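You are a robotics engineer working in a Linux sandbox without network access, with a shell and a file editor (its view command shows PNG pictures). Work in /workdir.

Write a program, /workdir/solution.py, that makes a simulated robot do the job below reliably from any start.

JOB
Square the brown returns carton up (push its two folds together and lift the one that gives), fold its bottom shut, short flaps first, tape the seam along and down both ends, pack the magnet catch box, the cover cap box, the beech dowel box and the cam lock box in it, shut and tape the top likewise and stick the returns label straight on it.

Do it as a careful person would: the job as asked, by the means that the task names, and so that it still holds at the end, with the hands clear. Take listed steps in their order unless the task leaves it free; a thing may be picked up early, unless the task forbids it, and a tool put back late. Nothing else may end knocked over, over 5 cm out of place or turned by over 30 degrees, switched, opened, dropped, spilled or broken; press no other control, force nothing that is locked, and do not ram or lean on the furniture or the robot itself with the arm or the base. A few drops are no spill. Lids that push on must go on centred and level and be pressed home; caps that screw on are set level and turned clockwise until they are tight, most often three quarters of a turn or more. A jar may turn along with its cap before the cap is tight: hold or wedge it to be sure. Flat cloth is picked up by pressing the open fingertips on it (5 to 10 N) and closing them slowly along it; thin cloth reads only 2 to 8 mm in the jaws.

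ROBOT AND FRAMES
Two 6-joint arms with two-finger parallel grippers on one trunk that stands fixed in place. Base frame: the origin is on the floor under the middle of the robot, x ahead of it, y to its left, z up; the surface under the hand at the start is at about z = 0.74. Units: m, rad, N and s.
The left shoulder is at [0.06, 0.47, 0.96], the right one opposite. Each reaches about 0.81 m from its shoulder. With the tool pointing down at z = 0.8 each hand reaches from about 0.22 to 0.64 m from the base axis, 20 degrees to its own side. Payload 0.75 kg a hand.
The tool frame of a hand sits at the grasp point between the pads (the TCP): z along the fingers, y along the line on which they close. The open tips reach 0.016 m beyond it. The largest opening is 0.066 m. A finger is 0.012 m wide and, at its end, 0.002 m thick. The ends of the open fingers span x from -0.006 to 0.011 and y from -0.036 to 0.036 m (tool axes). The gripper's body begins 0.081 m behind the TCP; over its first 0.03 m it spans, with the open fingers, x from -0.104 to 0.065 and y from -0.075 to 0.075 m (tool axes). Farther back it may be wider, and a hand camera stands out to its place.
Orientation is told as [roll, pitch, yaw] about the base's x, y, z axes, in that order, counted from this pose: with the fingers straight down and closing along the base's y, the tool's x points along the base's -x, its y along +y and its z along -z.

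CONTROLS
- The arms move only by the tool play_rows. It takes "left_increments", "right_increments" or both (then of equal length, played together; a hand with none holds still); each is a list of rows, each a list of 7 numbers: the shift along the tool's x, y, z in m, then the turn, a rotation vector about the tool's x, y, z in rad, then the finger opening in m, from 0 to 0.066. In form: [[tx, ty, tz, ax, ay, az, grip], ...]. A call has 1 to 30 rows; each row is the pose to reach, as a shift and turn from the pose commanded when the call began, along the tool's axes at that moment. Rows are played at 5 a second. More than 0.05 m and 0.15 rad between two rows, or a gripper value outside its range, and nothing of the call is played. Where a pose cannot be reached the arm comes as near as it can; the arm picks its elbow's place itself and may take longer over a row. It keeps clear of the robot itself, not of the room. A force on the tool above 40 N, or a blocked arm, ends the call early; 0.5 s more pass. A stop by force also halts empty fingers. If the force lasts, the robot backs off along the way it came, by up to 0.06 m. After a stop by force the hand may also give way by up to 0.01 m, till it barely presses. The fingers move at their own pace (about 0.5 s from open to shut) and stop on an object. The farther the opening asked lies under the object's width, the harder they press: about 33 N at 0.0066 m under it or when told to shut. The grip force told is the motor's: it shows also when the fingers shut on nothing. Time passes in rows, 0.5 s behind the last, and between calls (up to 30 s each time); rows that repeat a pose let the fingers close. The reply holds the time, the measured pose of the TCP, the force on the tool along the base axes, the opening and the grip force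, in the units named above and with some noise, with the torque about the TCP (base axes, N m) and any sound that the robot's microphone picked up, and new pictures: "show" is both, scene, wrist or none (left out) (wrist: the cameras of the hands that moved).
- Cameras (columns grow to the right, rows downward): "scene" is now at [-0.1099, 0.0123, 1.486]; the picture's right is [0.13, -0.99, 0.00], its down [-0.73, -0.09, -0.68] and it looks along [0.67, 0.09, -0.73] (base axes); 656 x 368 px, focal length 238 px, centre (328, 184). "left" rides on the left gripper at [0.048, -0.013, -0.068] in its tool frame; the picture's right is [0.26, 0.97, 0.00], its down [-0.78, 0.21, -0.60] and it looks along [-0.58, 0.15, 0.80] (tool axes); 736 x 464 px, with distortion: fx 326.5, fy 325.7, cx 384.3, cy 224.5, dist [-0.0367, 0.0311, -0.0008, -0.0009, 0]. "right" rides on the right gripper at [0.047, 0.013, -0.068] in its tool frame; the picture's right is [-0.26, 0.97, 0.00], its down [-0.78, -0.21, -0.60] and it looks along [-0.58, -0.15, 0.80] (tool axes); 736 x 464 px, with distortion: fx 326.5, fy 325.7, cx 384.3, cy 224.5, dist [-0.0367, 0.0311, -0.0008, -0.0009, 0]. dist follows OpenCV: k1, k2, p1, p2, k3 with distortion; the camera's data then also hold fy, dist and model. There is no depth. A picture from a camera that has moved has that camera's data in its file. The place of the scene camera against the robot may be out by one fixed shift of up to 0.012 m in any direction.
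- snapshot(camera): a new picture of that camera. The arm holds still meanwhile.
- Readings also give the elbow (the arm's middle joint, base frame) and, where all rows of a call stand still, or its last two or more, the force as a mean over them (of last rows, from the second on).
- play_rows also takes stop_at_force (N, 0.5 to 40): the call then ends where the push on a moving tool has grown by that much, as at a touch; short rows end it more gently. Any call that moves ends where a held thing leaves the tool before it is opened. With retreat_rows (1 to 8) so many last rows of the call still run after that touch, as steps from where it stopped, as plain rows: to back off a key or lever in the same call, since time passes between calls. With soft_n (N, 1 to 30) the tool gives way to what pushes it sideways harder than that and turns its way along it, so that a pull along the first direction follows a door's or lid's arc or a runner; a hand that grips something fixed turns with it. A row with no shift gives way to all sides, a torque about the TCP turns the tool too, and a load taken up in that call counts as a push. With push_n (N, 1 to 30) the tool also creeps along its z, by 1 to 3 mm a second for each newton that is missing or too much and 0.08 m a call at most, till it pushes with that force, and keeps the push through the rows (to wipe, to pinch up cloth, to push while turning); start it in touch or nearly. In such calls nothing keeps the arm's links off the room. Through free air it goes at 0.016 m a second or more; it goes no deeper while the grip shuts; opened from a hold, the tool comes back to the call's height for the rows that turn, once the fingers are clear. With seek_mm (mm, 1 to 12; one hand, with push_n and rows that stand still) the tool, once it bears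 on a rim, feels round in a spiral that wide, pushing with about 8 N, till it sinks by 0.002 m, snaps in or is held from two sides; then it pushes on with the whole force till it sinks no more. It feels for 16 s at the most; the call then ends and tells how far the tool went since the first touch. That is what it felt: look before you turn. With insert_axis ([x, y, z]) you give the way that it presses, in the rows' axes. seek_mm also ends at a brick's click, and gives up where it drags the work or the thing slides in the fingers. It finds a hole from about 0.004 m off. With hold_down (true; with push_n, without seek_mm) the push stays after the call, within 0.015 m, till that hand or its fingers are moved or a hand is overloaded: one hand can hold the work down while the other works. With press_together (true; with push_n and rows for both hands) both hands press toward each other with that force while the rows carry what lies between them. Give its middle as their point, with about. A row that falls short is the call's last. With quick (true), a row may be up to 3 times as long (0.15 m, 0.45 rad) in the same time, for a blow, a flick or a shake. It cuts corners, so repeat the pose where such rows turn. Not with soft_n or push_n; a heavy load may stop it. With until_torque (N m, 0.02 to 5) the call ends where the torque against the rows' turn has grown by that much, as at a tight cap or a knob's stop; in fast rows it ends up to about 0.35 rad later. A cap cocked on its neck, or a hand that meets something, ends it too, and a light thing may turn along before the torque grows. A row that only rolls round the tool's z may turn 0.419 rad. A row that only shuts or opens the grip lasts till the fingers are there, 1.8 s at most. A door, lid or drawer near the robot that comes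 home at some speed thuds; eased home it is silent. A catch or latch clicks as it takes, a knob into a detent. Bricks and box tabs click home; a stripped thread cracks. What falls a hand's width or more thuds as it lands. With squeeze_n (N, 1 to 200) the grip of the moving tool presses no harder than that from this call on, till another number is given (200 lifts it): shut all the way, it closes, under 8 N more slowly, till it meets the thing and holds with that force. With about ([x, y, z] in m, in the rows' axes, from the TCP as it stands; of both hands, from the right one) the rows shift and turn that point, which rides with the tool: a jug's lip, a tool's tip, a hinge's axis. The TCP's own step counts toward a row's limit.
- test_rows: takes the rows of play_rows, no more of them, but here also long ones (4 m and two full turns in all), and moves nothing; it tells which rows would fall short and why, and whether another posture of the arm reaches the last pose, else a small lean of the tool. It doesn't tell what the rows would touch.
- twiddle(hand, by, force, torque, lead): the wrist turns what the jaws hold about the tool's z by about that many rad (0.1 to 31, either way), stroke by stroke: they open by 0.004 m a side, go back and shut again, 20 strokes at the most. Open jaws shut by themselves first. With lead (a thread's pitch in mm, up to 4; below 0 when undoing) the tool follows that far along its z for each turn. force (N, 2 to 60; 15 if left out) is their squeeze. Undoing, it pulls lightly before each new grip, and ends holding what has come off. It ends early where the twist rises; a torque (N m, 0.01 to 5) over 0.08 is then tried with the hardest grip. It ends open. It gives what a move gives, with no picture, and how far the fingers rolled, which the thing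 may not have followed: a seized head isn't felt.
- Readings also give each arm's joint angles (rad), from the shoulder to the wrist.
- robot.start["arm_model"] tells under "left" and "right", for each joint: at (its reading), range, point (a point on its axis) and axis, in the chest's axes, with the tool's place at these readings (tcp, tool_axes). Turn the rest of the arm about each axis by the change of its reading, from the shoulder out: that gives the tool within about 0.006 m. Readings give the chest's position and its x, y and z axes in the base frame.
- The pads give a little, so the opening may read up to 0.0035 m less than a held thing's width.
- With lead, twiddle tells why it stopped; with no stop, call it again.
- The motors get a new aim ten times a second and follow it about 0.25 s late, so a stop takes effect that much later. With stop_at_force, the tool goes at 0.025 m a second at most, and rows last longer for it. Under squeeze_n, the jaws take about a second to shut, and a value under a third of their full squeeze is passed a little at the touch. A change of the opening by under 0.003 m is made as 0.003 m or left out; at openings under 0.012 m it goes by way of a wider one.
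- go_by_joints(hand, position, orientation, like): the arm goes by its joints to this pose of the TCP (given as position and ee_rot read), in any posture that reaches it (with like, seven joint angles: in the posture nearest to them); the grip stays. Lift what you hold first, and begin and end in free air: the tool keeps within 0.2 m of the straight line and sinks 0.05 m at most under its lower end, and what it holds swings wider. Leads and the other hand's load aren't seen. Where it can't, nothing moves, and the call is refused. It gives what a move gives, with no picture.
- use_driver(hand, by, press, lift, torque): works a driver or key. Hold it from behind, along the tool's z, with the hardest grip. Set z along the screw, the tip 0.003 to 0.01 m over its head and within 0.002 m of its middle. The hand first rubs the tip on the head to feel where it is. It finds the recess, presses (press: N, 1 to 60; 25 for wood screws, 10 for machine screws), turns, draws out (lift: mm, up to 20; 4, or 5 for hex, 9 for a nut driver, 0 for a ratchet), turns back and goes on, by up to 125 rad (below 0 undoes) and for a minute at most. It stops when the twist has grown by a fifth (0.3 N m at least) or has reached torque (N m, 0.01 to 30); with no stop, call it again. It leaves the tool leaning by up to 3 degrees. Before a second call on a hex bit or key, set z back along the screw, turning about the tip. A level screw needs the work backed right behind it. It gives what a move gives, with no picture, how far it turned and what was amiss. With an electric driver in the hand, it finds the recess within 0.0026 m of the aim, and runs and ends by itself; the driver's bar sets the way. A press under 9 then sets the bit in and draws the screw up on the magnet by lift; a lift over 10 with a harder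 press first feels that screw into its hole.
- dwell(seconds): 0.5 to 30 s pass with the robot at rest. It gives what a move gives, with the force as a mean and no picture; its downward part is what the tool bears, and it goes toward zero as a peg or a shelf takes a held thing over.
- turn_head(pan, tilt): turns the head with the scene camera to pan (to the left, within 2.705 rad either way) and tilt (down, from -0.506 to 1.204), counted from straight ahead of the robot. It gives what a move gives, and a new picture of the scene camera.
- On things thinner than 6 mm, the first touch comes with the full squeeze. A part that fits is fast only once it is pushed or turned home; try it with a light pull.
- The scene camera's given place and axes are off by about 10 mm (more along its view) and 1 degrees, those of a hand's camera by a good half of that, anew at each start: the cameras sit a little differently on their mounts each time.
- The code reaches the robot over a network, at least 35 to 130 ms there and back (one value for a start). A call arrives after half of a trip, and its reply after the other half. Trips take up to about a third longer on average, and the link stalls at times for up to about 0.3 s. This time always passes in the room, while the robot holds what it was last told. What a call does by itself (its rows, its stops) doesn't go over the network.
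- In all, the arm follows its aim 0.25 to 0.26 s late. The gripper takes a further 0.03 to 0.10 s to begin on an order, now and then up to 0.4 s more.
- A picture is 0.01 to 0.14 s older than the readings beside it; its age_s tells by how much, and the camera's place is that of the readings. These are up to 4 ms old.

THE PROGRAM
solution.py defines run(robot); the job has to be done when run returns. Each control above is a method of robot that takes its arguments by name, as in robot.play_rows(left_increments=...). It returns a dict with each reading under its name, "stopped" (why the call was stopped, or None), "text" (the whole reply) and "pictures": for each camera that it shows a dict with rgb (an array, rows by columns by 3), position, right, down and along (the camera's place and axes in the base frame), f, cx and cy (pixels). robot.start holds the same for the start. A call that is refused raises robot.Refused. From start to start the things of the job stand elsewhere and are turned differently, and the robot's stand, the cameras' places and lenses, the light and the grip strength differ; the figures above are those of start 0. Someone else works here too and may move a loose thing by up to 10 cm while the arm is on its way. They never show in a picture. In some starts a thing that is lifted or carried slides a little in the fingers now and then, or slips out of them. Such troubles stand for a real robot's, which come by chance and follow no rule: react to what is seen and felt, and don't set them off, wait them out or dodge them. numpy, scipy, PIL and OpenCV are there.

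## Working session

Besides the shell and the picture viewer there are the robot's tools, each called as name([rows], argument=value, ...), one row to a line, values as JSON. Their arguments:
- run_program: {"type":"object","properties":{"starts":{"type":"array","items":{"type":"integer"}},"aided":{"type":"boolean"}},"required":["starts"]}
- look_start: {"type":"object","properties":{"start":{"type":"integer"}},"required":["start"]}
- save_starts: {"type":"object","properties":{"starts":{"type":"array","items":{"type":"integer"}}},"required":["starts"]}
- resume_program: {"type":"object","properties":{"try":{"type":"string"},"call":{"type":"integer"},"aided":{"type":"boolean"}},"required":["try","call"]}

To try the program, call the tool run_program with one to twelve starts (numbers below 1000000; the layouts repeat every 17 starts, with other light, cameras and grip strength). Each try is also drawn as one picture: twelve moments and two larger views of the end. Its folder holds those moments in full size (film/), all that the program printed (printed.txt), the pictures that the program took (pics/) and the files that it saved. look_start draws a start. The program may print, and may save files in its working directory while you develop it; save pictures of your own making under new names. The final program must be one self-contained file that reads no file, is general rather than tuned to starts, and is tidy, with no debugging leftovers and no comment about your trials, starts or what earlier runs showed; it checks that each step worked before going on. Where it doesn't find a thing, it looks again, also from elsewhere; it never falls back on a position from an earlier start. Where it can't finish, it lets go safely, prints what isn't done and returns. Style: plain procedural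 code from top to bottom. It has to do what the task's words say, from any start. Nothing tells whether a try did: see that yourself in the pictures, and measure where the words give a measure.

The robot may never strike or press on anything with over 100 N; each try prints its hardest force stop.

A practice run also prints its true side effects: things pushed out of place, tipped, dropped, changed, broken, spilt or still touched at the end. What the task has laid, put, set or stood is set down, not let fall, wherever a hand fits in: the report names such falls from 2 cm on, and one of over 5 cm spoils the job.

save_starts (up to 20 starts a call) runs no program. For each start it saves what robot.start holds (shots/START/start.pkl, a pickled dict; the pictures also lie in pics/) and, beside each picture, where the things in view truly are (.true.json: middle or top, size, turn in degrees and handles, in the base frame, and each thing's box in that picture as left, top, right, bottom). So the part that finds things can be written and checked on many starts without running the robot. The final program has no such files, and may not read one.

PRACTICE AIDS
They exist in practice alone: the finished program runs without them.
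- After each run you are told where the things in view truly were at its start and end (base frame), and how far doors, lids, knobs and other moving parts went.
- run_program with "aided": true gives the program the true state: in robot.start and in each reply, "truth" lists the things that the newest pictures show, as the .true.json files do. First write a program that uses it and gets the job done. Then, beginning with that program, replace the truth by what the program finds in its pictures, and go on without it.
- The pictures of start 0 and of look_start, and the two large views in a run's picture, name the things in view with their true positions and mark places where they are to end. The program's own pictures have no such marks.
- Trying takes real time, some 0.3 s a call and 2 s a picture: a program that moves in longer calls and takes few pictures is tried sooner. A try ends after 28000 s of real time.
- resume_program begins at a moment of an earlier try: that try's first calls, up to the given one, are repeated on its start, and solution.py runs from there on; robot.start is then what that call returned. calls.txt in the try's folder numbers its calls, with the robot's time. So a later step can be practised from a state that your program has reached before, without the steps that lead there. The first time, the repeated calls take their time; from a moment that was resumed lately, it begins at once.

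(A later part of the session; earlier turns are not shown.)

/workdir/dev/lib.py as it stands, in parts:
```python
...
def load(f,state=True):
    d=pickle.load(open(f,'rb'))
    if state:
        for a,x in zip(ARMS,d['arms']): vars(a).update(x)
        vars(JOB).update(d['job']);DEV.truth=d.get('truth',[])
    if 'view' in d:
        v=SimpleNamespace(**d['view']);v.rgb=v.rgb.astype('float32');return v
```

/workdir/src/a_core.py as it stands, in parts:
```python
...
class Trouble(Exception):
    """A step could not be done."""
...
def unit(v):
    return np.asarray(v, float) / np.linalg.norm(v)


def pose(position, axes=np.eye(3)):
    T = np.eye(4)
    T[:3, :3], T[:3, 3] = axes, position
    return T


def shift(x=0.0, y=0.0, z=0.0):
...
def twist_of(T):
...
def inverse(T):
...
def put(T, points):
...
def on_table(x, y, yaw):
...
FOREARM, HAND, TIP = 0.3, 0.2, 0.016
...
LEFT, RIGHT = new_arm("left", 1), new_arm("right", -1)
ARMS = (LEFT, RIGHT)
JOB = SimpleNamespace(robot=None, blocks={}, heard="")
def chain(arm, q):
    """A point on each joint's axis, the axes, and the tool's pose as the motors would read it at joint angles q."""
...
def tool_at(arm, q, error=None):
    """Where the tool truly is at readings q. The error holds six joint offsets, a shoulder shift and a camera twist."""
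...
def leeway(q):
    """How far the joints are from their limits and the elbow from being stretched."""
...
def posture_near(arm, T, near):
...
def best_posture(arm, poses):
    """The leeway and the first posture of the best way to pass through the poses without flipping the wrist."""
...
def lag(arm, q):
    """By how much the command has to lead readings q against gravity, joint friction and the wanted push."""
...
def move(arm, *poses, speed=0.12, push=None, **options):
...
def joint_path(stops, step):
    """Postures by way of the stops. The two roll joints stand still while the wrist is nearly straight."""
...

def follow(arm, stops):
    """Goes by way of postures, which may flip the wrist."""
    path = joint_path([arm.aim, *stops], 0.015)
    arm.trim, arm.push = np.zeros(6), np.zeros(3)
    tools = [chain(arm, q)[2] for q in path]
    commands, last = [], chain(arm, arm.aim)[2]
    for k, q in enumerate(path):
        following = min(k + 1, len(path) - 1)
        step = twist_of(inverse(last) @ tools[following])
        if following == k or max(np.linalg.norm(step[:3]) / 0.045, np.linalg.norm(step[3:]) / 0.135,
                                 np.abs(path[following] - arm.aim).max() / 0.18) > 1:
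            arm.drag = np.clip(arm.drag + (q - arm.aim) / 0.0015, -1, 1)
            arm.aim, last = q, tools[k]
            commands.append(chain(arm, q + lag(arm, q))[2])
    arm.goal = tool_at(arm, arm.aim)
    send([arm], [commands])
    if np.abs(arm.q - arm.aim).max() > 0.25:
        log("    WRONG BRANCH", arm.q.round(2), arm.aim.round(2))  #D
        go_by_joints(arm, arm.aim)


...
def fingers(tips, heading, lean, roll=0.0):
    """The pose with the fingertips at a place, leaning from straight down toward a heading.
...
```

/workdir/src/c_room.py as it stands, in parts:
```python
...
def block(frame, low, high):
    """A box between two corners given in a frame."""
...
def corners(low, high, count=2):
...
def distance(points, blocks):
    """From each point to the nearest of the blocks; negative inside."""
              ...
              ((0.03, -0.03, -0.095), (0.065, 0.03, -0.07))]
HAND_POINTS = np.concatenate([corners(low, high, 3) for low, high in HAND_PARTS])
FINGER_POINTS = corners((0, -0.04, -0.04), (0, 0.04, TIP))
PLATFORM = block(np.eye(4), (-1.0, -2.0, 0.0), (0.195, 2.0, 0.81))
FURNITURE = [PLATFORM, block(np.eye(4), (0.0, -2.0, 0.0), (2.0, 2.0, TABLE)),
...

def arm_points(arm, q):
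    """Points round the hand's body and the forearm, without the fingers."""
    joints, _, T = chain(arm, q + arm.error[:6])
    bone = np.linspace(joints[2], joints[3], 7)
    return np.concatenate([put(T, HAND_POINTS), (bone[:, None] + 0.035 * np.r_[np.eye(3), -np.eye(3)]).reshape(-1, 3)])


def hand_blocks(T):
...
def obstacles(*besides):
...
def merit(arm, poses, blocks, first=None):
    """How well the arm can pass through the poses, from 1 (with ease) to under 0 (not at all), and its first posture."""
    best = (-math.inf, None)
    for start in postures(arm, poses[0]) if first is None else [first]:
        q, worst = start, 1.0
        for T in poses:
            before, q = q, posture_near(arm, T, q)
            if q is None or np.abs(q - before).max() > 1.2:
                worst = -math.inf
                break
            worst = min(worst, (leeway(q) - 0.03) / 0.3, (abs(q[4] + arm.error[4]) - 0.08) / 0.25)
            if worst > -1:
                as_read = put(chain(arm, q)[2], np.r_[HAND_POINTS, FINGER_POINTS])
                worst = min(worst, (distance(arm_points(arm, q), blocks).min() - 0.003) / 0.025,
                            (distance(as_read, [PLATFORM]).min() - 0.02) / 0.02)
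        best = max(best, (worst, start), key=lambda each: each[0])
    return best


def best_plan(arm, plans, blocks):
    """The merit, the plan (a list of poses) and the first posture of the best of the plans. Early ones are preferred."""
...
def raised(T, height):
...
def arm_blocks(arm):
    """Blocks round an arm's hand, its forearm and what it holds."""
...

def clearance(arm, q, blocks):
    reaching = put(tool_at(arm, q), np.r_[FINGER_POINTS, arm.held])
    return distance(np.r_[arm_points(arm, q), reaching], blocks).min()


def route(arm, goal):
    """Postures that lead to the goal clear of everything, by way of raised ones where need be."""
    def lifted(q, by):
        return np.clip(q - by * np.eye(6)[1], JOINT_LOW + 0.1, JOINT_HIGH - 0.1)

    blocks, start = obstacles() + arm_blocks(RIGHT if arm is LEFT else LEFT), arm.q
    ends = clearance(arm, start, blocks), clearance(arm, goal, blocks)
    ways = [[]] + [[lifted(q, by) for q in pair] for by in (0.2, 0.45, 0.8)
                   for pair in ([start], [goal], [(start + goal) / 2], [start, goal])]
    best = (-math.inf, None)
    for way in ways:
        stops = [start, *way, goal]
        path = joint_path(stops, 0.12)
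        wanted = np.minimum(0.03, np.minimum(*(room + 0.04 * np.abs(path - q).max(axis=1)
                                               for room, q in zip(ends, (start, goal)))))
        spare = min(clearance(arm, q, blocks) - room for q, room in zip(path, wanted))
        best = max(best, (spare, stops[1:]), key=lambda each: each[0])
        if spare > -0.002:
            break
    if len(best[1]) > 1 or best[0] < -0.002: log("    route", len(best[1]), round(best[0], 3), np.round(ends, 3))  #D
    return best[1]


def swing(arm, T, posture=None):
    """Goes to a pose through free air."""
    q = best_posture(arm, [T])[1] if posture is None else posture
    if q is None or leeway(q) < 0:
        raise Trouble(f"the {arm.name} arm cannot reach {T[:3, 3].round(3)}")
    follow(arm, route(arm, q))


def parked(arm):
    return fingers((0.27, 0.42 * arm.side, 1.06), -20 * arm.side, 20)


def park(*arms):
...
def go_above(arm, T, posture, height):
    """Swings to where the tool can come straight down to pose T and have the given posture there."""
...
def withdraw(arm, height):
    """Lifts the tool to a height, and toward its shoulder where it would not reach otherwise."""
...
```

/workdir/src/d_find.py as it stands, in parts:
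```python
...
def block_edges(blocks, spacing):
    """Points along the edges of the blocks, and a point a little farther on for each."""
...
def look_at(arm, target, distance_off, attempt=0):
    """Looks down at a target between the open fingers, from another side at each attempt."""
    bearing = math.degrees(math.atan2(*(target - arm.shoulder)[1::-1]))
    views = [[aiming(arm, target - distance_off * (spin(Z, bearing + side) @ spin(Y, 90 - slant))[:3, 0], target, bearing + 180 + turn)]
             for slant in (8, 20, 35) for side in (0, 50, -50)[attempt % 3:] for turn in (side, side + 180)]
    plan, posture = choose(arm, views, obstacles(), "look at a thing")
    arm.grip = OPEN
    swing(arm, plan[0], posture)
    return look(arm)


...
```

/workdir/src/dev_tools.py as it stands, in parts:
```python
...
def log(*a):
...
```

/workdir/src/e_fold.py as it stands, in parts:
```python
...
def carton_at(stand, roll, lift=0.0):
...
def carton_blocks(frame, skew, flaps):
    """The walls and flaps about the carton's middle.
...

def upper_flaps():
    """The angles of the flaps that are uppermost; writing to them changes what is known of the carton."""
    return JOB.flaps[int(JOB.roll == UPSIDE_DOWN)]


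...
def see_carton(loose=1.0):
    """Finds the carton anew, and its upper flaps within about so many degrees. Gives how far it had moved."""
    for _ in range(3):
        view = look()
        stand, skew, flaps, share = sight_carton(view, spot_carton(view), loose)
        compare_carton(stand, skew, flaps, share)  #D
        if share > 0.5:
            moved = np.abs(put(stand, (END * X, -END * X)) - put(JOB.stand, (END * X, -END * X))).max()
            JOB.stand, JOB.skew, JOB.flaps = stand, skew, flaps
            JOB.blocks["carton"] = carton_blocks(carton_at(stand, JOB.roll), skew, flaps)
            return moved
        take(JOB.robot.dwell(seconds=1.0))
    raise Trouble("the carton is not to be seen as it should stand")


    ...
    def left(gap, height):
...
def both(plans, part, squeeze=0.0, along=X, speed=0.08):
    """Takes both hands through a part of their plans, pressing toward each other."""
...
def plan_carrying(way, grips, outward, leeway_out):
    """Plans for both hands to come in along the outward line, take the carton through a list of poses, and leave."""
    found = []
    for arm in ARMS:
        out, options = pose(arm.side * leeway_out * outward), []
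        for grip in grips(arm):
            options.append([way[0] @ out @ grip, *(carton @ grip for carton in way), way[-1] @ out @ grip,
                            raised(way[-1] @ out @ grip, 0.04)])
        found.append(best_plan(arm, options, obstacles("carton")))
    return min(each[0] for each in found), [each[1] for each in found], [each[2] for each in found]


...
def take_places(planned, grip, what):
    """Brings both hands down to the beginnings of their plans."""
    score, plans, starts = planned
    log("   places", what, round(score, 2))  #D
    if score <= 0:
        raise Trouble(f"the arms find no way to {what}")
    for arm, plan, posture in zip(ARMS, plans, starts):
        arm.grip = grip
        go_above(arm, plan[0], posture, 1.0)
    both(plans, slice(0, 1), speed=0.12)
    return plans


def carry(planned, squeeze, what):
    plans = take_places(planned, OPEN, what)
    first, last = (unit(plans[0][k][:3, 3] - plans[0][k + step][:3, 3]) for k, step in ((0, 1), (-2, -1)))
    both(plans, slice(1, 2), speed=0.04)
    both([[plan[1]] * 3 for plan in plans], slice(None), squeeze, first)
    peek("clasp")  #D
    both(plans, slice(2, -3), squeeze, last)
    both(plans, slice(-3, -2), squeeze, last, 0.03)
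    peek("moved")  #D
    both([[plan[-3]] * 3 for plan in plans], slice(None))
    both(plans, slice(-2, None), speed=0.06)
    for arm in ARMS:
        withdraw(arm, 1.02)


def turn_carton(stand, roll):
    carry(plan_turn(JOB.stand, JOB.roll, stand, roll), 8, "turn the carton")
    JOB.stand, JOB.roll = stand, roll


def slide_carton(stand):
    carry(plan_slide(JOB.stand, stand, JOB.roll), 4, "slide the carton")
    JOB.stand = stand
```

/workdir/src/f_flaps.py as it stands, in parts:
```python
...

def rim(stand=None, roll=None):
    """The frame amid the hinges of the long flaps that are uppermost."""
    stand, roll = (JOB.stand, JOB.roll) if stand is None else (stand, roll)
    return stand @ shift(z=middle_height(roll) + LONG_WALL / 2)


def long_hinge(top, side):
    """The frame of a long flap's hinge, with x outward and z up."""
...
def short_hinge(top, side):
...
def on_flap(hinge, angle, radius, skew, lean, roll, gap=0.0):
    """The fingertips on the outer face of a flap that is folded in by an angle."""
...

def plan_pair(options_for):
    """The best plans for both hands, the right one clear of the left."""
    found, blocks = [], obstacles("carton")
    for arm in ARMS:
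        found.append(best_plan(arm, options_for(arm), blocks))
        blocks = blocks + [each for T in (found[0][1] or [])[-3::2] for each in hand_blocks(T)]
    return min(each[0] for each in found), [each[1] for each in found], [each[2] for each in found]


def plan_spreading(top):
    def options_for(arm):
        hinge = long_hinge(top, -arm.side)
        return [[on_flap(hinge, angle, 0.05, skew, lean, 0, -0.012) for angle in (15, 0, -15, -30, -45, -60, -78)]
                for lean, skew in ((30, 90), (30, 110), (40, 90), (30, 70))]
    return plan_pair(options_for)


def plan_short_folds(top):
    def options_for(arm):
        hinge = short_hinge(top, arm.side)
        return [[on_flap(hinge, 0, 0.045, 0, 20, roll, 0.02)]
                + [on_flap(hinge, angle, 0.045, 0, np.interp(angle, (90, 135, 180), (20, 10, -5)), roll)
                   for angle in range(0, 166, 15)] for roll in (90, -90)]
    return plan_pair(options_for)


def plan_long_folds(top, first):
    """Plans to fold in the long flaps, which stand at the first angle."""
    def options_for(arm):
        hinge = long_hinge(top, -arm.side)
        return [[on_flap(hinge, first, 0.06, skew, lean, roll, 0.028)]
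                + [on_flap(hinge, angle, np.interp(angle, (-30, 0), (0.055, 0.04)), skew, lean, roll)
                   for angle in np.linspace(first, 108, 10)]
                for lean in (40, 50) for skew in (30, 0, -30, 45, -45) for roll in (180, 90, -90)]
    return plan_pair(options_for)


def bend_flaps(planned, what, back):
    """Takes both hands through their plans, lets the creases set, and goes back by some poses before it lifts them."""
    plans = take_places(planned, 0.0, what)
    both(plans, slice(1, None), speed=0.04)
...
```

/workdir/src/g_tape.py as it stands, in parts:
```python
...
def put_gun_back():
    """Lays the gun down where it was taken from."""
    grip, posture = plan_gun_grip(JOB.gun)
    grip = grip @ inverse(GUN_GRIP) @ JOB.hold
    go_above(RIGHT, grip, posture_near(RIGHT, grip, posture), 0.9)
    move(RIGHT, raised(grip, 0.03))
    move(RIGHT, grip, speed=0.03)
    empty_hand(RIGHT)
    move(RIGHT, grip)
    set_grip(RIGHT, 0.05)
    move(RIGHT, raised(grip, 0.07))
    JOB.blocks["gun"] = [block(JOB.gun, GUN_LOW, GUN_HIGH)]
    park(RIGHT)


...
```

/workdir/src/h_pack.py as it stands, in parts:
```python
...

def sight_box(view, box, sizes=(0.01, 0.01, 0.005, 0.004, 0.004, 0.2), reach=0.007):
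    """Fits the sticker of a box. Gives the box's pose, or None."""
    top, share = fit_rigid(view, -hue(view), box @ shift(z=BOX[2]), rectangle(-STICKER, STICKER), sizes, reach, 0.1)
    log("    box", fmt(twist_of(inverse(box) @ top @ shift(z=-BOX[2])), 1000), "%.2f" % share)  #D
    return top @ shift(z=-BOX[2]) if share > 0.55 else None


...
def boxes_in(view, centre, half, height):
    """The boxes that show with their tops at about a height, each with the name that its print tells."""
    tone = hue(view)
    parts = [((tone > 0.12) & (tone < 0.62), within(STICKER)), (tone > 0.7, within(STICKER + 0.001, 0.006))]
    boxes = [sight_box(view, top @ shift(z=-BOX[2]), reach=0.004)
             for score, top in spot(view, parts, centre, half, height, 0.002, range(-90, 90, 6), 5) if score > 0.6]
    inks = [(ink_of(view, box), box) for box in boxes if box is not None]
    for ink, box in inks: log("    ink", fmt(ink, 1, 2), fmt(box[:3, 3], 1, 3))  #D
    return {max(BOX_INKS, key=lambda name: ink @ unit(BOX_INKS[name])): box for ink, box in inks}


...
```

resume_program(try="057_start3", call=349, aided=true)

```text
start 3: the program ran to its end; ended at 565 s after 25 calls; force stops 1, the hardest at 40 N; side effects: none; picture: runs/060_start3/film.png
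truly, at the start (base frame, m): brown returns carton middle [0.41, 0.005, 0.742], turned -90.0 degrees; magnet catch box middle [0.447, 0.315, 0.767], turned 159.0 degrees; brown returns carton inside top [0.365, 0.005, 0.818], turned -90.0 degrees; cover cap box middle [0.35, 0.353, 0.767], turned 159.0 degrees; beech dowel box middle [0.412, 0.225, 0.767], turned 159.0 degrees; cam lock box middle [0.315, 0.263, 0.767], turned 159.0 degrees; returns label middle [0.514, -0.335, 0.815], turned -90.0 degrees; returns board middle [0.381, 0.289, 0.744], turned 159.0 degrees; brown returns carton back bottom flap middle [0.321, -0.145, 0.751], turned to 0.0 degrees (shut 90.0, open 0.0); brown returns carton front bottom flap middle [0.321, 0.005, 0.742], turned to 0.0 degrees (shut 90.0, open 0.0); brown returns carton back wall middle [0.41, -0.145, 0.751], turned to 178.0 degrees (shut 90.0, open 0.0); brown returns carton left bottom flap middle [0.325, 0.035, 0.748], turned to 0.0 degrees (shut 90.0, open 0.0); brown returns carton left wall middle [0.41, 0.035, 0.748], turned to 2.0 degrees (shut 90.0, open 0.0); brown returns carton back top flap middle [0.499, -0.145, 0.751], turned to 0.0 degrees (shut 90.0, open 0.0); brown returns carton front top flap middle [0.499, 0.005, 0.742], turned to 0.0 degrees (shut 90.0, open 0.0); brown returns carton left top flap middle [0.495, 0.035, 0.748], turned to 0.0 degrees (shut 90.0, open 0.0)
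truly, at the end (base frame, m): brown returns carton middle [0.382, -0.041, 0.818], turned -71.0 degrees; magnet catch box middle [0.447, 0.315, 0.767], turned 159.0 degrees; cover cap box middle [0.35, 0.353, 0.767], turned 159.0 degrees; beech dowel box middle [0.412, 0.225, 0.767], turned 159.0 degrees; cam lock box middle [0.315, 0.263, 0.767], turned 159.0 degrees; returns label middle [0.514, -0.335, 0.815], turned -90.0 degrees; brown returns carton right top flap middle [0.331, -0.174, 0.888], turned to -1.1 degrees (shut 90.0, open 0.0); brown returns carton right wall middle [0.345, -0.169, 0.804], turned to 88.1 degrees (shut 90.0, open 0.0); brown returns carton front top flap middle [0.367, -0.046, 0.905], turned to 1.0 degrees (shut 90.0, open 0.0); brown returns carton back top flap middle [0.248, -0.091, 0.875], turned to 36.5 degrees (shut 90.0, open 0.0); brown returns carton front bottom flap middle [0.354, -0.05, 0.761], turned to 90.3 degrees (shut 90.0, open 0.0); brown returns carton right bottom flap middle [0.339, -0.13, 0.76], turned to 92.2 degrees (shut 90.0, open 0.0); brown returns carton back wall middle [0.24, -0.094, 0.791], turned to 91.9 degrees (shut 90.0, open 0.0); brown returns carton left wall middle [0.277, 0.034, 0.804], turned to 88.1 degrees (shut 90.0, open 0.0); brown returns carton left bottom flap middle [0.297, 0.0, 0.759], turned to 90.8 degrees (shut 90.0, open 0.0); brown returns carton left top flap middle [0.263, 0.029, 0.888], turned to 0.0 degrees (shut 90.0, open 0.0)
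truly, parts that move: brown returns carton back bottom flap turns from 90 (shut) to 0 (open) degrees: 0 at the start, 0 to 0 on the way, 0 at the end; brown returns carton front bottom flap turns from 90 (shut) to 0 (open) degrees: 0 at the start, 0 to 90.3 on the way, 90.3 at the end; brown returns carton back wall turns from 90 (shut) to 0 (open) degrees: 178 at the start, 91.9 to 178 on the way, 91.9 at the end; brown returns carton left bottom flap turns from 90 (shut) to 0 (open) degrees: 0 at the start, 0 to 90.8 on the way, 90.8 at the end; brown returns carton left wall turns from 90 (shut) to 0 (open) degrees: 2 at the start, 2 to 88.1 on the way, 88.1 at the end; brown returns carton back top flap turns from 90 (shut) to 0 (open) degrees: 0 at the start, 0 to 36.8 on the way, 36.5 at the end; brown returns carton front top flap turns from 90 (shut) to 0 (open) degrees: 0 at the start, 0 to 1 on the way, 1 at the end; brown returns carton left top flap turns from 90 (shut) to 0 (open) degrees: 0 at the start, 0 to 0 on the way, 0 at the end
FAILED <run_path>.Trouble: stopped in row 15 (right hand): the force on the tool passed its limit at 40 N (the readings are from after the stop); the commanded pose is now the measured one
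```

```bash
cd /workdir; dev/lg 060 | tail -42; ls runs/060_start3/film | tr '\n' ' '
```

```text
    box [-1.1 0.1 2.8 -0.0 0.0 48.8] 1.00
    box [0.5 -0.9 2.5 0.2 0.1 46.5] 0.98
    box [-0.9 -0.1 2.9 -0.0 -0.0 48.5] 1.00
    box [3.1 -0.2 -8.9 -0.0 0.5 42.1] 0.55
    ink [-0.56 0.80 -0.22] [0.410 0.226 0.752]
    ink [0.82 -0.34 -0.47] [0.445 0.316 0.752]
    ink [0.61 0.17 -0.78] [0.312 0.263 0.752]
    ink [0.74 -0.08 -0.67] [0.366 0.346 0.740]
   choose left look at a thing 1.0 1
    367 l p[0.348 0.280 1.081] e[-1.4 0.4 -0.2] r[-0.3 0.3 0.2] f[4 -6 3] w66.0 q[1.0 -0.3 1.9 -0.8 1.3 -1.9]
  v007l_label t=544 
    box [1.2 -0.3 2.6 -0.0 0.0 49.4] 1.00
    box [-0.1 -0.3 3.0 0.2 0.0 49.8] 0.93
    box [-1.4 0.3 2.9 -0.0 -0.0 50.8] 1.00
    box [1.6 -0.5 -7.2 -0.0 0.4 39.2] 0.59
    box [2.6 -0.5 -7.2 0.0 0.4 -42.0] 0.57
    ink [-0.55 0.81 -0.21] [0.410 0.226 0.752]
    ink [0.82 -0.34 -0.46] [0.445 0.317 0.752]
    ink [0.58 0.21 -0.79] [0.312 0.264 0.752]
    ink [0.73 -0.06 -0.68] [0.366 0.346 0.742]
    ink [0.68 0.04 -0.73] [0.326 0.361 0.742]
   choose left look at a thing 1.0 1
    369 l p[0.349 0.317 1.070] e[-26.0 -14.1 -47.2] r[21.2 -24.9 -46.1] f[-6 0 -4] w66.0 q[0.2 -0.2 1.8 0.4 1.4 0.7]
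    370 l p[0.376 0.327 1.116] e[-0.9 0.5 -4.5] r[0.3 0.4 -0.4] f[-4 -0 -4] w66.0 q[-0.0 -0.2 1.8 0.8 1.4 1.5]
  v008l_label t=554 
    box [-0.1 0.6 2.5 -0.2 0.0 -54.2] 1.00
    box [-1.1 0.4 3.2 0.0 0.0 -58.3] 0.96
    box [-1.4 0.5 2.6 0.0 0.0 49.3] 1.00
    box [0.0 0.6 3.8 -0.2 0.0 49.9] 1.00
    ink [-0.54 0.81 -0.21] [0.409 0.226 0.752]
    ink [-0.70 -0.01 0.71] [0.346 0.354 0.752]
    ink [0.82 -0.33 -0.47] [0.444 0.316 0.752]
    ink [0.62 0.15 -0.77] [0.311 0.264 0.753]
[('magnet catch box', [0.447, 0.315, 0.767]), ('cover cap box', [0.35, 0.353, 0.767]), ('beech dowel box', [0.412, 0.225, 0.767]), ('cam lock box', [0
== slide call 371 t=554 real 72
   places slide the carton 0.07
    372 l p[0.448 0.031 0.857] e[-0.0 6.2 5.3] r[1.8 1.2 2.5] f[-14 10 1] w66.0 q[0.6 1.1 0.6 0.7 1.6 -1.7]
    373 l p[0.447 0.027 0.850] e[-1.1 2.0 -1.5] r[0.5 -0.1 0.0] f[-16 12 1] w66.0 q[0.6 1.1 0.5 0.7 1.6 -1.7]
    route 2 -0.029 [0.241 0.024]
    374 r p[0.327 -0.186 0.911] e[31.9 0.7 57.1] r[6.9 -9.9 -6.0] f[-1 1 -2] w65.6 q[0.9 -0.1 2.5 1.0 -0.3 -0.8]
    !! stopped in row 15 (right hand): the force on the tool passed its limit at 40 N (the readings are from after the stop); the commanded pose is no
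FAILED <run_path>.Trouble: stopped in row 15 (right hand): the force on the tool passed its limit at 40 N (the readings are from after the stop); the 
00_505s.png 01_505s.png 02_505s.png 03_505s.png 04_505s.png 05_516s.png 06_516s.png 07_545s.png 08_545s.png 09_545s.png 10_565s.png 11_565s.png 
```

View /workdir/runs/060_start3/film.png

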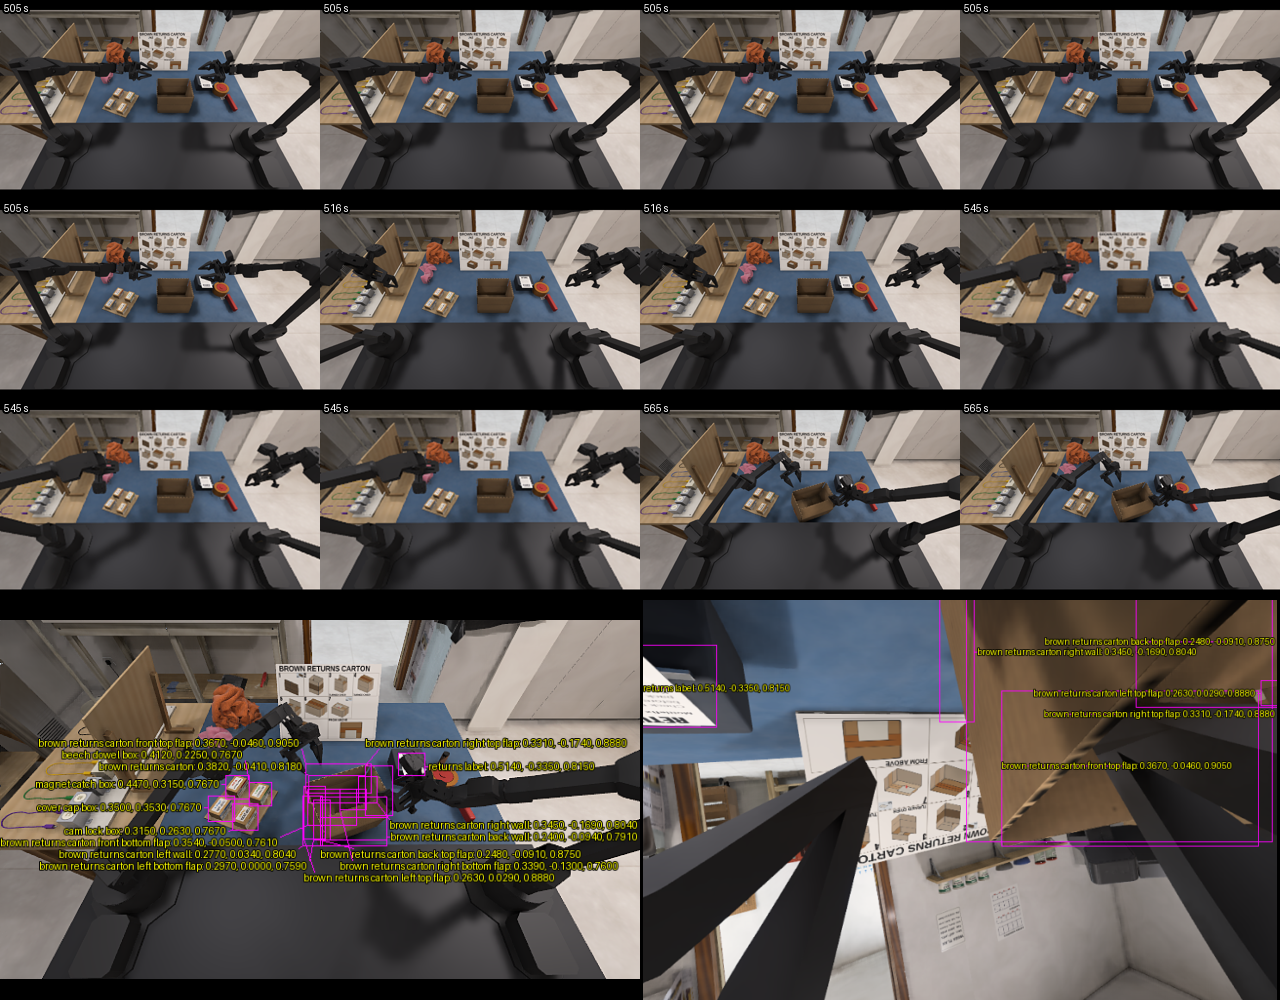

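```bash
cd /workdir; R=runs/060_start3; python3 dev/mont.py $R/v002r*.pkl $R/v003r*.pkl $R/v004r*.pkl $R/v005r*.pkl $R/v006l*.pkl $R/v008l*.pkl -c 2
```

```text
(no output)
```

View /workdir/dev/v.png

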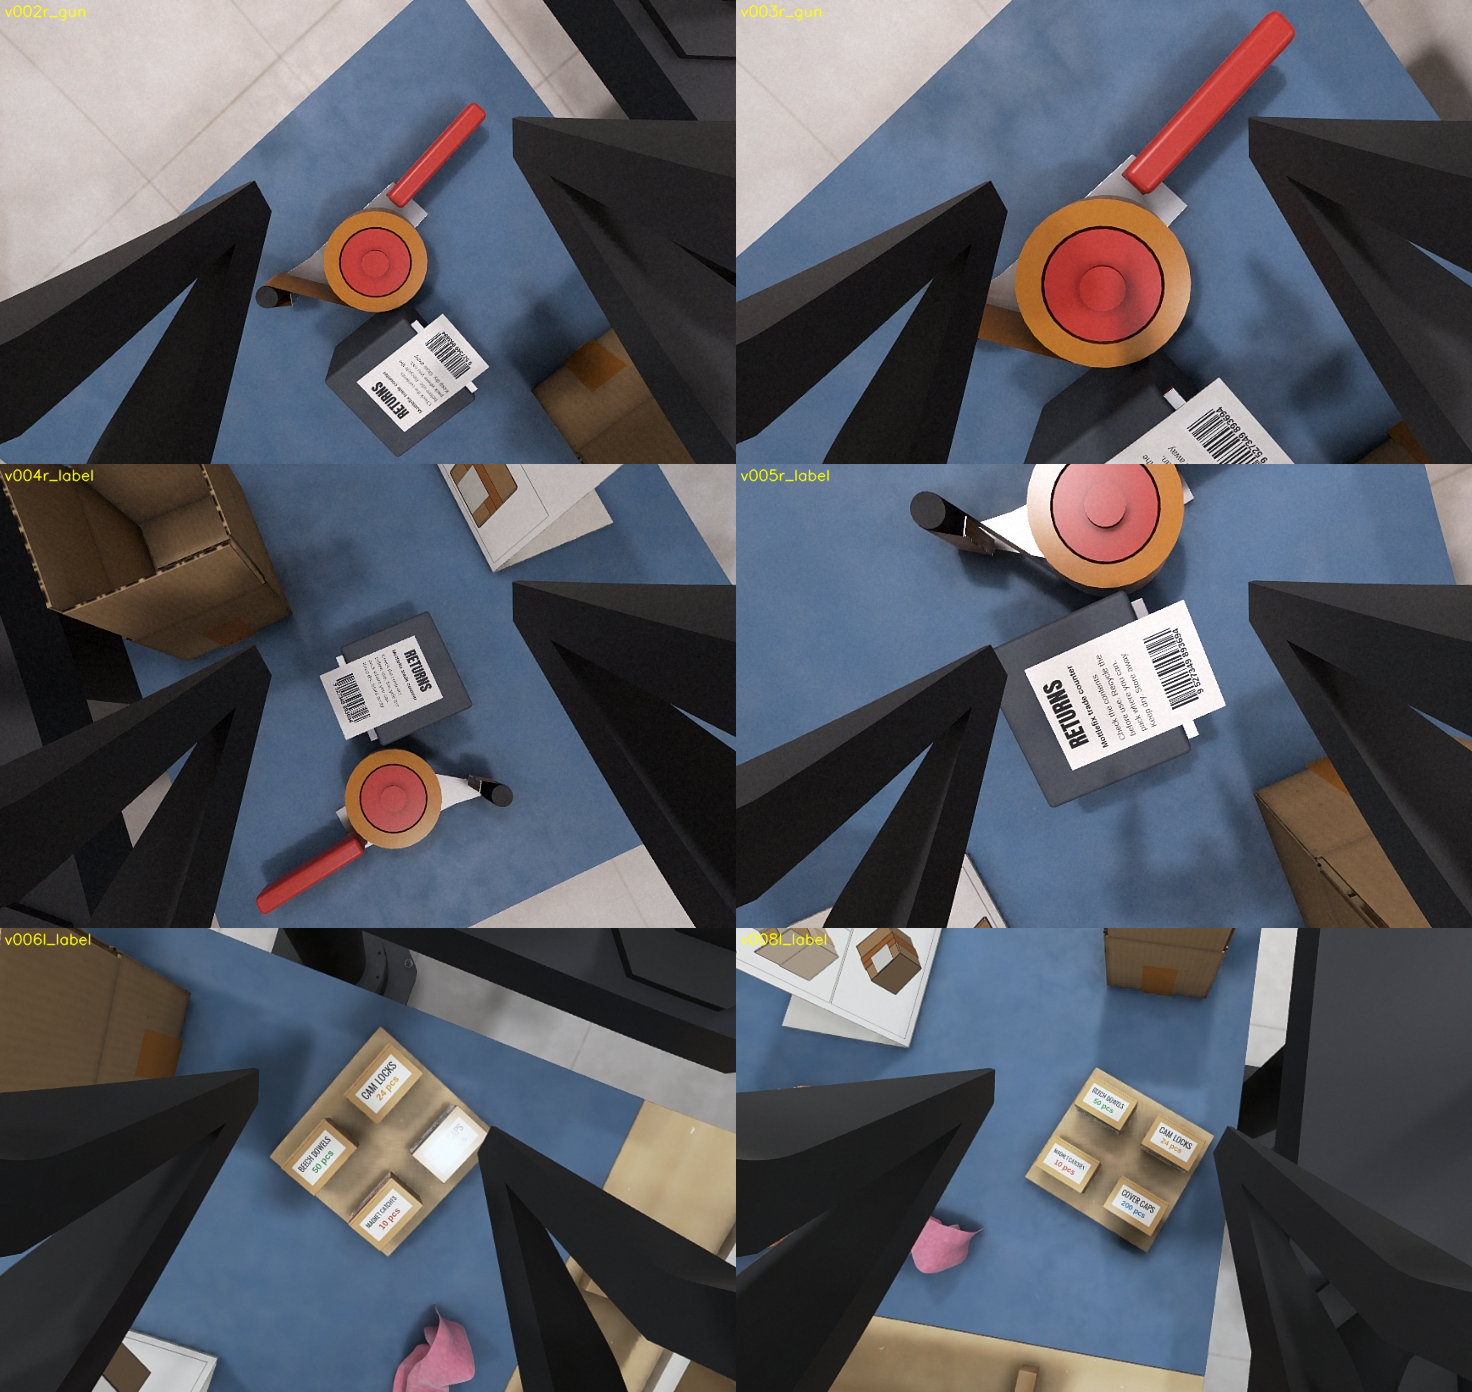

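```bash
cd /workdir; python3 - <<'E'
s=open('src/c_room.py').read()
s=s.replace('''FINGER_POINTS = corners((0, -0.04, -0.04), (0, 0.04, TIP))
''','')
s=s.replace('''def arm_points(arm, q):''','''def finger_points(opening):
    return np.concatenate([corners((-wide, -opening / 2 - thick, z), (wide, opening / 2 + thick, z))[::2]
                           for z, wide, thick in ((TIP, 0.006, 0.002), (-0.02, 0.017, 0.018), (-0.055, 0.027, 0.033))])


def arm_points(arm, q):''')
s=s.replace("np.r_[HAND_POINTS, FINGER_POINTS]","HAND_POINTS")
a=s.index('def clearance(')
s=s[:a]+'''def clearance(arm, q, blocks):
    reaching = put(tool_at(arm, q), np.r_[finger_points(max(arm.grip, arm.width)), arm.held])
    return distance(np.r_[arm_points(arm, q), reaching], blocks).min()


def ways_out(arm, q):
    """A posture, and postures that have the tool higher or farther back."""
    T = tool_at(arm, q)
    inward = unit((arm.shoulder - T[:3, 3]) * (1, 1, 0))
    found = [posture_near(arm, pose(up * Z + back * inward) @ T @ shift(z=-behind), q)
             for up, back, behind in ((0.06, 0, 0), (0, 0, 0.07), (0.13, 0.02, 0), (0.07, 0, 0.07), (0.2, 0.06, 0))]
    found += [q - by * np.eye(6)[1] for by in (0.25, 0.5, 0.8)]
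    return [q] + [each for each in found if each is not None and leeway(each) > 0.03]


def route(arm, goal):
    """The shortest list of postures that leads to the goal clear of everything."""
    blocks, start, known = obstacles() + arm_blocks(RIGHT if arm is LEFT else LEFT), arm.q, {}
    ends = [(clearance(arm, q, blocks), q) for q in (start, goal)]

    def spare(first, last):
        if (id(first), id(last)) not in known:
            known[id(first), id(last)] = min(
                clearance(arm, q, blocks) - min(0.03, *(room + 0.04 * np.abs(q - end).max() for room, end in ends))
                for q in joint_path([first, last], 0.1))
        return known[id(first), id(last)]

    outs, ins = ways_out(arm, start), ways_out(arm, goal)
    ways = [[start, first, last, goal] for first in outs for last in ins]
    best = (-math.inf, None)
    for way in sorted(ways, key=lambda way: np.linalg.norm(np.diff(way, axis=0) * (2, 2, 1.5, 1, 1, 0.5), axis=1).sum()):
        least = min(spare(*way[:2]), spare(*way[2:]))
        if least > best[0]:
            best = max(best, (min(least, spare(*way[1:3])), way), key=lambda each: each[0])
        if best[0] > -0.003:
            break
    stops = [q for before, q in zip(best[1], best[1][1:]) if q is not before]
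    if len(stops) > 1 or best[0] < -0.003: log("    route", len(stops), round(best[0], 3), np.round([e[0] for e in ends], 3))  #D
    if best[0] < -0.018:
        raise Trouble(f"the {arm.name} arm finds no free way")
    return stops


def swing(arm, T, posture=None):
    """Goes to a pose through free air."""
    q = best_posture(arm, [T])[1] if posture is None else posture
    if q is None or leeway(q) < 0:
        raise Trouble(f"the {arm.name} arm cannot reach {T[:3, 3].round(3)}")
    follow(arm, route(arm, q))


def parked(arm):
    return fingers((0.27, 0.42 * arm.side, 1.06), -20 * arm.side, 20)


def park(*arms):
    """Takes the arms out of the scene camera's view."""
    for arm in arms:
        if np.linalg.norm(twist_of(inverse(parked(arm)) @ arm.goal)) > 0.02:
            swing(arm, parked(arm))
            go_by_joints(arm, arm.aim)
'''
open('src/c_room.py','w').write(s)

s=open('src/a_core.py').read()
a=s.index('def follow('); b=s.index('    arm.goal = tool_at(arm, arm.aim)\n    send([arm], [commands])')
s=s[:a]+'''def follow(arm, stops):
    """Goes by way of postures, which may flip the wrist, and waits a little at each so as not to cut the corner."""
    arm.trim, arm.push, commands = np.zeros(6), np.zeros(3), []
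    for stop in stops:
        commands += commands[-1:]
        path = joint_path([arm.aim, stop], 0.015)
        tools, last = [chain(arm, q)[2] for q in path], chain(arm, arm.aim)[2]
        for k, q in enumerate(path):
            following = min(k + 1, len(path) - 1)
            step = twist_of(inverse(last) @ tools[following])
            if following == k or max(np.linalg.norm(step[:3]) / 0.045, np.linalg.norm(step[3:]) / 0.135,
                                     np.abs(path[following] - arm.aim).max() / 0.18) > 1:
                arm.drag = np.clip(arm.drag + (q - arm.aim) / 0.0015, -1, 1)
                arm.aim, last = q, tools[k]
                commands.append(chain(arm, q + lag(arm, q))[2])
'''+s[b:]
open('src/a_core.py','w').write(s)

s=open('src/e_fold.py').read()
s=s.replace('''def upper_flaps():''','''def carton_points(roll, skew=0.0, flaps=None):
    """Points on the edges of the walls and flaps, in the frame of the stand."""
    blocks = carton_blocks(carton_at(np.eye(4), roll), skew, JOB.flaps if flaps is None else flaps)
    return block_edges(blocks, 0.03)(blocks)[0]


def note_carton(stand, roll):
    JOB.stand, JOB.roll, points = stand, roll % 360, carton_points(roll)
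    JOB.blocks["carton"] = [block(stand, points.min(axis=0), points.max(axis=0))]


def upper_flaps():''')
s=s.replace('''            JOB.stand, JOB.skew, JOB.flaps = stand, skew, flaps
            JOB.blocks["carton"] = carton_blocks(carton_at(stand, JOB.roll), skew, flaps)
''','''            JOB.skew, JOB.flaps = skew, flaps
            note_carton(stand, JOB.roll)
''')
s=s.replace('''        go_above(arm, plan[0], posture, 1.0)
    both(plans, slice(0, 1), speed=0.12)
''','''        swing(arm, plan[0], posture)
''')
s=s.replace('''    both(plans, slice(-2, None), speed=0.06)
    for arm in ARMS:
        withdraw(arm, 1.02)
''','''    both(plans, slice(-2, None), speed=0.06)
''')
s=s.replace('''"turn the carton")
    JOB.stand, JOB.roll = stand, roll''','''"turn the carton")
    note_carton(stand, roll)''').replace('''"slide the carton")
    JOB.stand = stand''','''"slide the carton")
    note_carton(stand, JOB.roll)''')
s=s.replace("raised(way[-1] @ out @ grip, 0.04)])","raised(way[-1] @ out @ grip, 0.01)])")
open('src/e_fold.py','w').write(s)

s=open('src/f_flaps.py').read()
a=s.index('def plan_pair(')
s=s[:a]+'''def plan_pair(options_for):
    """The best plans for both hands, the right one clear of the left."""
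    found, blocks = [], obstacles("carton")
    for arm in ARMS:
        found.append(best_plan(arm, options_for(arm), blocks))
        blocks = blocks + [each for T in (found[0][1] or [])[4:-4:3] for each in hand_blocks(T)]
    return min(each[0] for each in found), [each[1] for each in found], [each[2] for each in found]


def there_and_back(first, way, lift):
    """A plan that leads to a way and along it, comes back by four poses, and rises from there."""
    return [first, *way, *way[-2:-6:-1], raised(way[-5], lift)]


def plan_spreading(top):
    def option(arm, lean, skew):
        way = [on_flap(long_hinge(top, -arm.side), angle, 0.05, skew, lean, 0, -0.012) for angle in range(18, -79, -12)]
        return there_and_back(raised(way[0], 0.05), way, 0.05)
    return plan_pair(lambda arm: [option(arm, *each) for each in ((30, 90), (30, 110), (40, 90), (30, 70))])


def plan_short_folds(top):
    def option(arm, roll):
        hinge = short_hinge(top, arm.side)
        way = [on_flap(hinge, angle, 0.045, 0, np.interp(angle, (90, 135, 180), (20, 10, -5)), roll)
               for angle in np.linspace(0, 165, 9)]
        return there_and_back(on_flap(hinge, 0, 0.05, 0, 20, roll, 0.022), way, 0.085)
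    return plan_pair(lambda arm: [option(arm, roll) for roll in (90, -90)])


def plan_long_folds(top, first):
    """Plans to fold in the long flaps, which stand at the first angle."""
    def option(arm, *stance):
        hinge = long_hinge(top, -arm.side)
        way = [on_flap(hinge, angle, np.interp(angle, (-30, 0), (0.055, 0.04)), *stance)
               for angle in (*np.linspace(first, 30, 4), 45, 60, 75, 90, 108)]
        return there_and_back(on_flap(hinge, first, 0.06, *stance, 0.032), way, 0.04)
    return plan_pair(lambda arm: [option(arm, skew, lean, roll) for lean in (40, 50) for skew in (30, 0, -30, 45, -45)
                                  for roll in (180, 90, -90)])


def bend_flaps(planned, what, which, angle):
    """Takes both hands through their plans, letting the creases set halfway, and looks for the flaps near an angle."""
    plans = take_places(planned, 0.0, what)
    both(plans, slice(1, -5), speed=0.04)
    peek("bent")  #D
    take(JOB.robot.dwell(seconds=5))
    both(plans, slice(-5, None), speed=0.06)
    upper_flaps()[which] = angle
    note_carton(JOB.stand, JOB.roll)
    park(LEFT, RIGHT)
    see_carton(12)


def spread_long_flaps():
    """Bends the long flaps outward, so that the hand fits in between them."""
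    bend_flaps(plan_spreading(rim()), "spread the flaps", LONG, -33)


def fold_short_flaps():
    """Folds the short flaps well past level, so that they spring back to level."""
    bend_flaps(plan_short_folds(rim()), "fold the short flaps", SHORT, 90)


def fold_long_flaps():
    bend_flaps(plan_long_folds(rim(), upper_flaps()[LONG].min()), "fold the long flaps", LONG, 52)
'''
s=s.replace("def rim(","LONG, SHORT = slice(0, 2), slice(2, 4)\n\n\ndef rim(",1)
open('src/f_flaps.py','w').write(s)
s=open('src/g_tape.py').read()
s=s.replace('''    go_above(RIGHT, grip, posture_near(RIGHT, grip, posture), 0.9)
    move(RIGHT, raised(grip, 0.03))
    move(RIGHT, grip, speed=0.03)''','''    swing(RIGHT, raised(grip, 0.06), posture_near(RIGHT, raised(grip, 0.06), posture))
    move(RIGHT, raised(grip, 0.03), grip, speed=0.04)''')
open('src/g_tape.py','w').write(s)
s=open('src/h_pack.py').read()
s=s.replace('''def sight_box(view, box, sizes=(0.01, 0.01, 0.005, 0.004, 0.004, 0.2), reach=0.007):''','''def sight_box(view, box, sizes=(0.01, 0.01, 0.005, 0.004, 0.004, 0.2), reach=0.007, least=0.6):''').replace("if share > 0.55 else","if share > least else").replace("reach=0.004)","reach=0.004, least=0.8)")
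open('src/h_pack.py','w').write(s)
E
cat > dev/fake.py <<'E'
"""A kinematic stand-in for the robot: arms go where they are aimed. Reports the least clearances."""
import time
CLOCK=[0.0]
def fake_send(arms,tracks,**o):
    CLOCK[0]+=0.2*len(tracks[0])+0.6
    for a,t in zip(arms,tracks): a.sent=t[-1]; a.q=a.aim; a.pose=tool_at(a,a.q); a.width=a.grip
send=fake_send
def go_by_joints(arm,q): pass
def peek(*a): pass
def take(r): pass
JOB.robot=SimpleNamespace(dwell=lambda **k:None)
def see_carton(loose=1): note_carton(JOB.stand,JOB.roll); return 0.0
def see_gun_in_hand(): pass
E
cat > dev/t12.py <<'E'
exec(open('dev/lib.py').read())
load('runs/060_start3/ck_slide.pkl'); exec(open('dev/fake.py').read()); note_carton(JOB.stand,0)
t=time.time()
slide_carton(on_table(0.37, -0.015, 133)); park(LEFT,RIGHT); spread_long_flaps(); fold_short_flaps(); fold_long_flaps(); print(time.time()-t,CLOCK)
E
python3 dev/t12.py
```

```text
   places slide the carton 0.07
    route 2 -0.022 [0.242 0.018]Traceback (most recent call last):
  File "/workdir/dev/t12.py", line 4, in <module>
    slide_carton(on_table(0.37, -0.015, 133)); park(LEFT,RIGHT); spread_long_flaps(); fold_short_flaps(); fold_long_flaps(); print(time.time()-t,CLOCK)
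    ~~~~~~~~~~~~^^^^^^^^^^^^^^^^^^^^^^^^^^^^^
  File "<string>", line 1146, in slide_carton
  File "<string>", line 1128, in carry
  File "<string>", line 1123, in take_places
  File "<string>", line 754, in swing
  File "<string>", line 745, in route
Trouble: the right arm finds no free way
```

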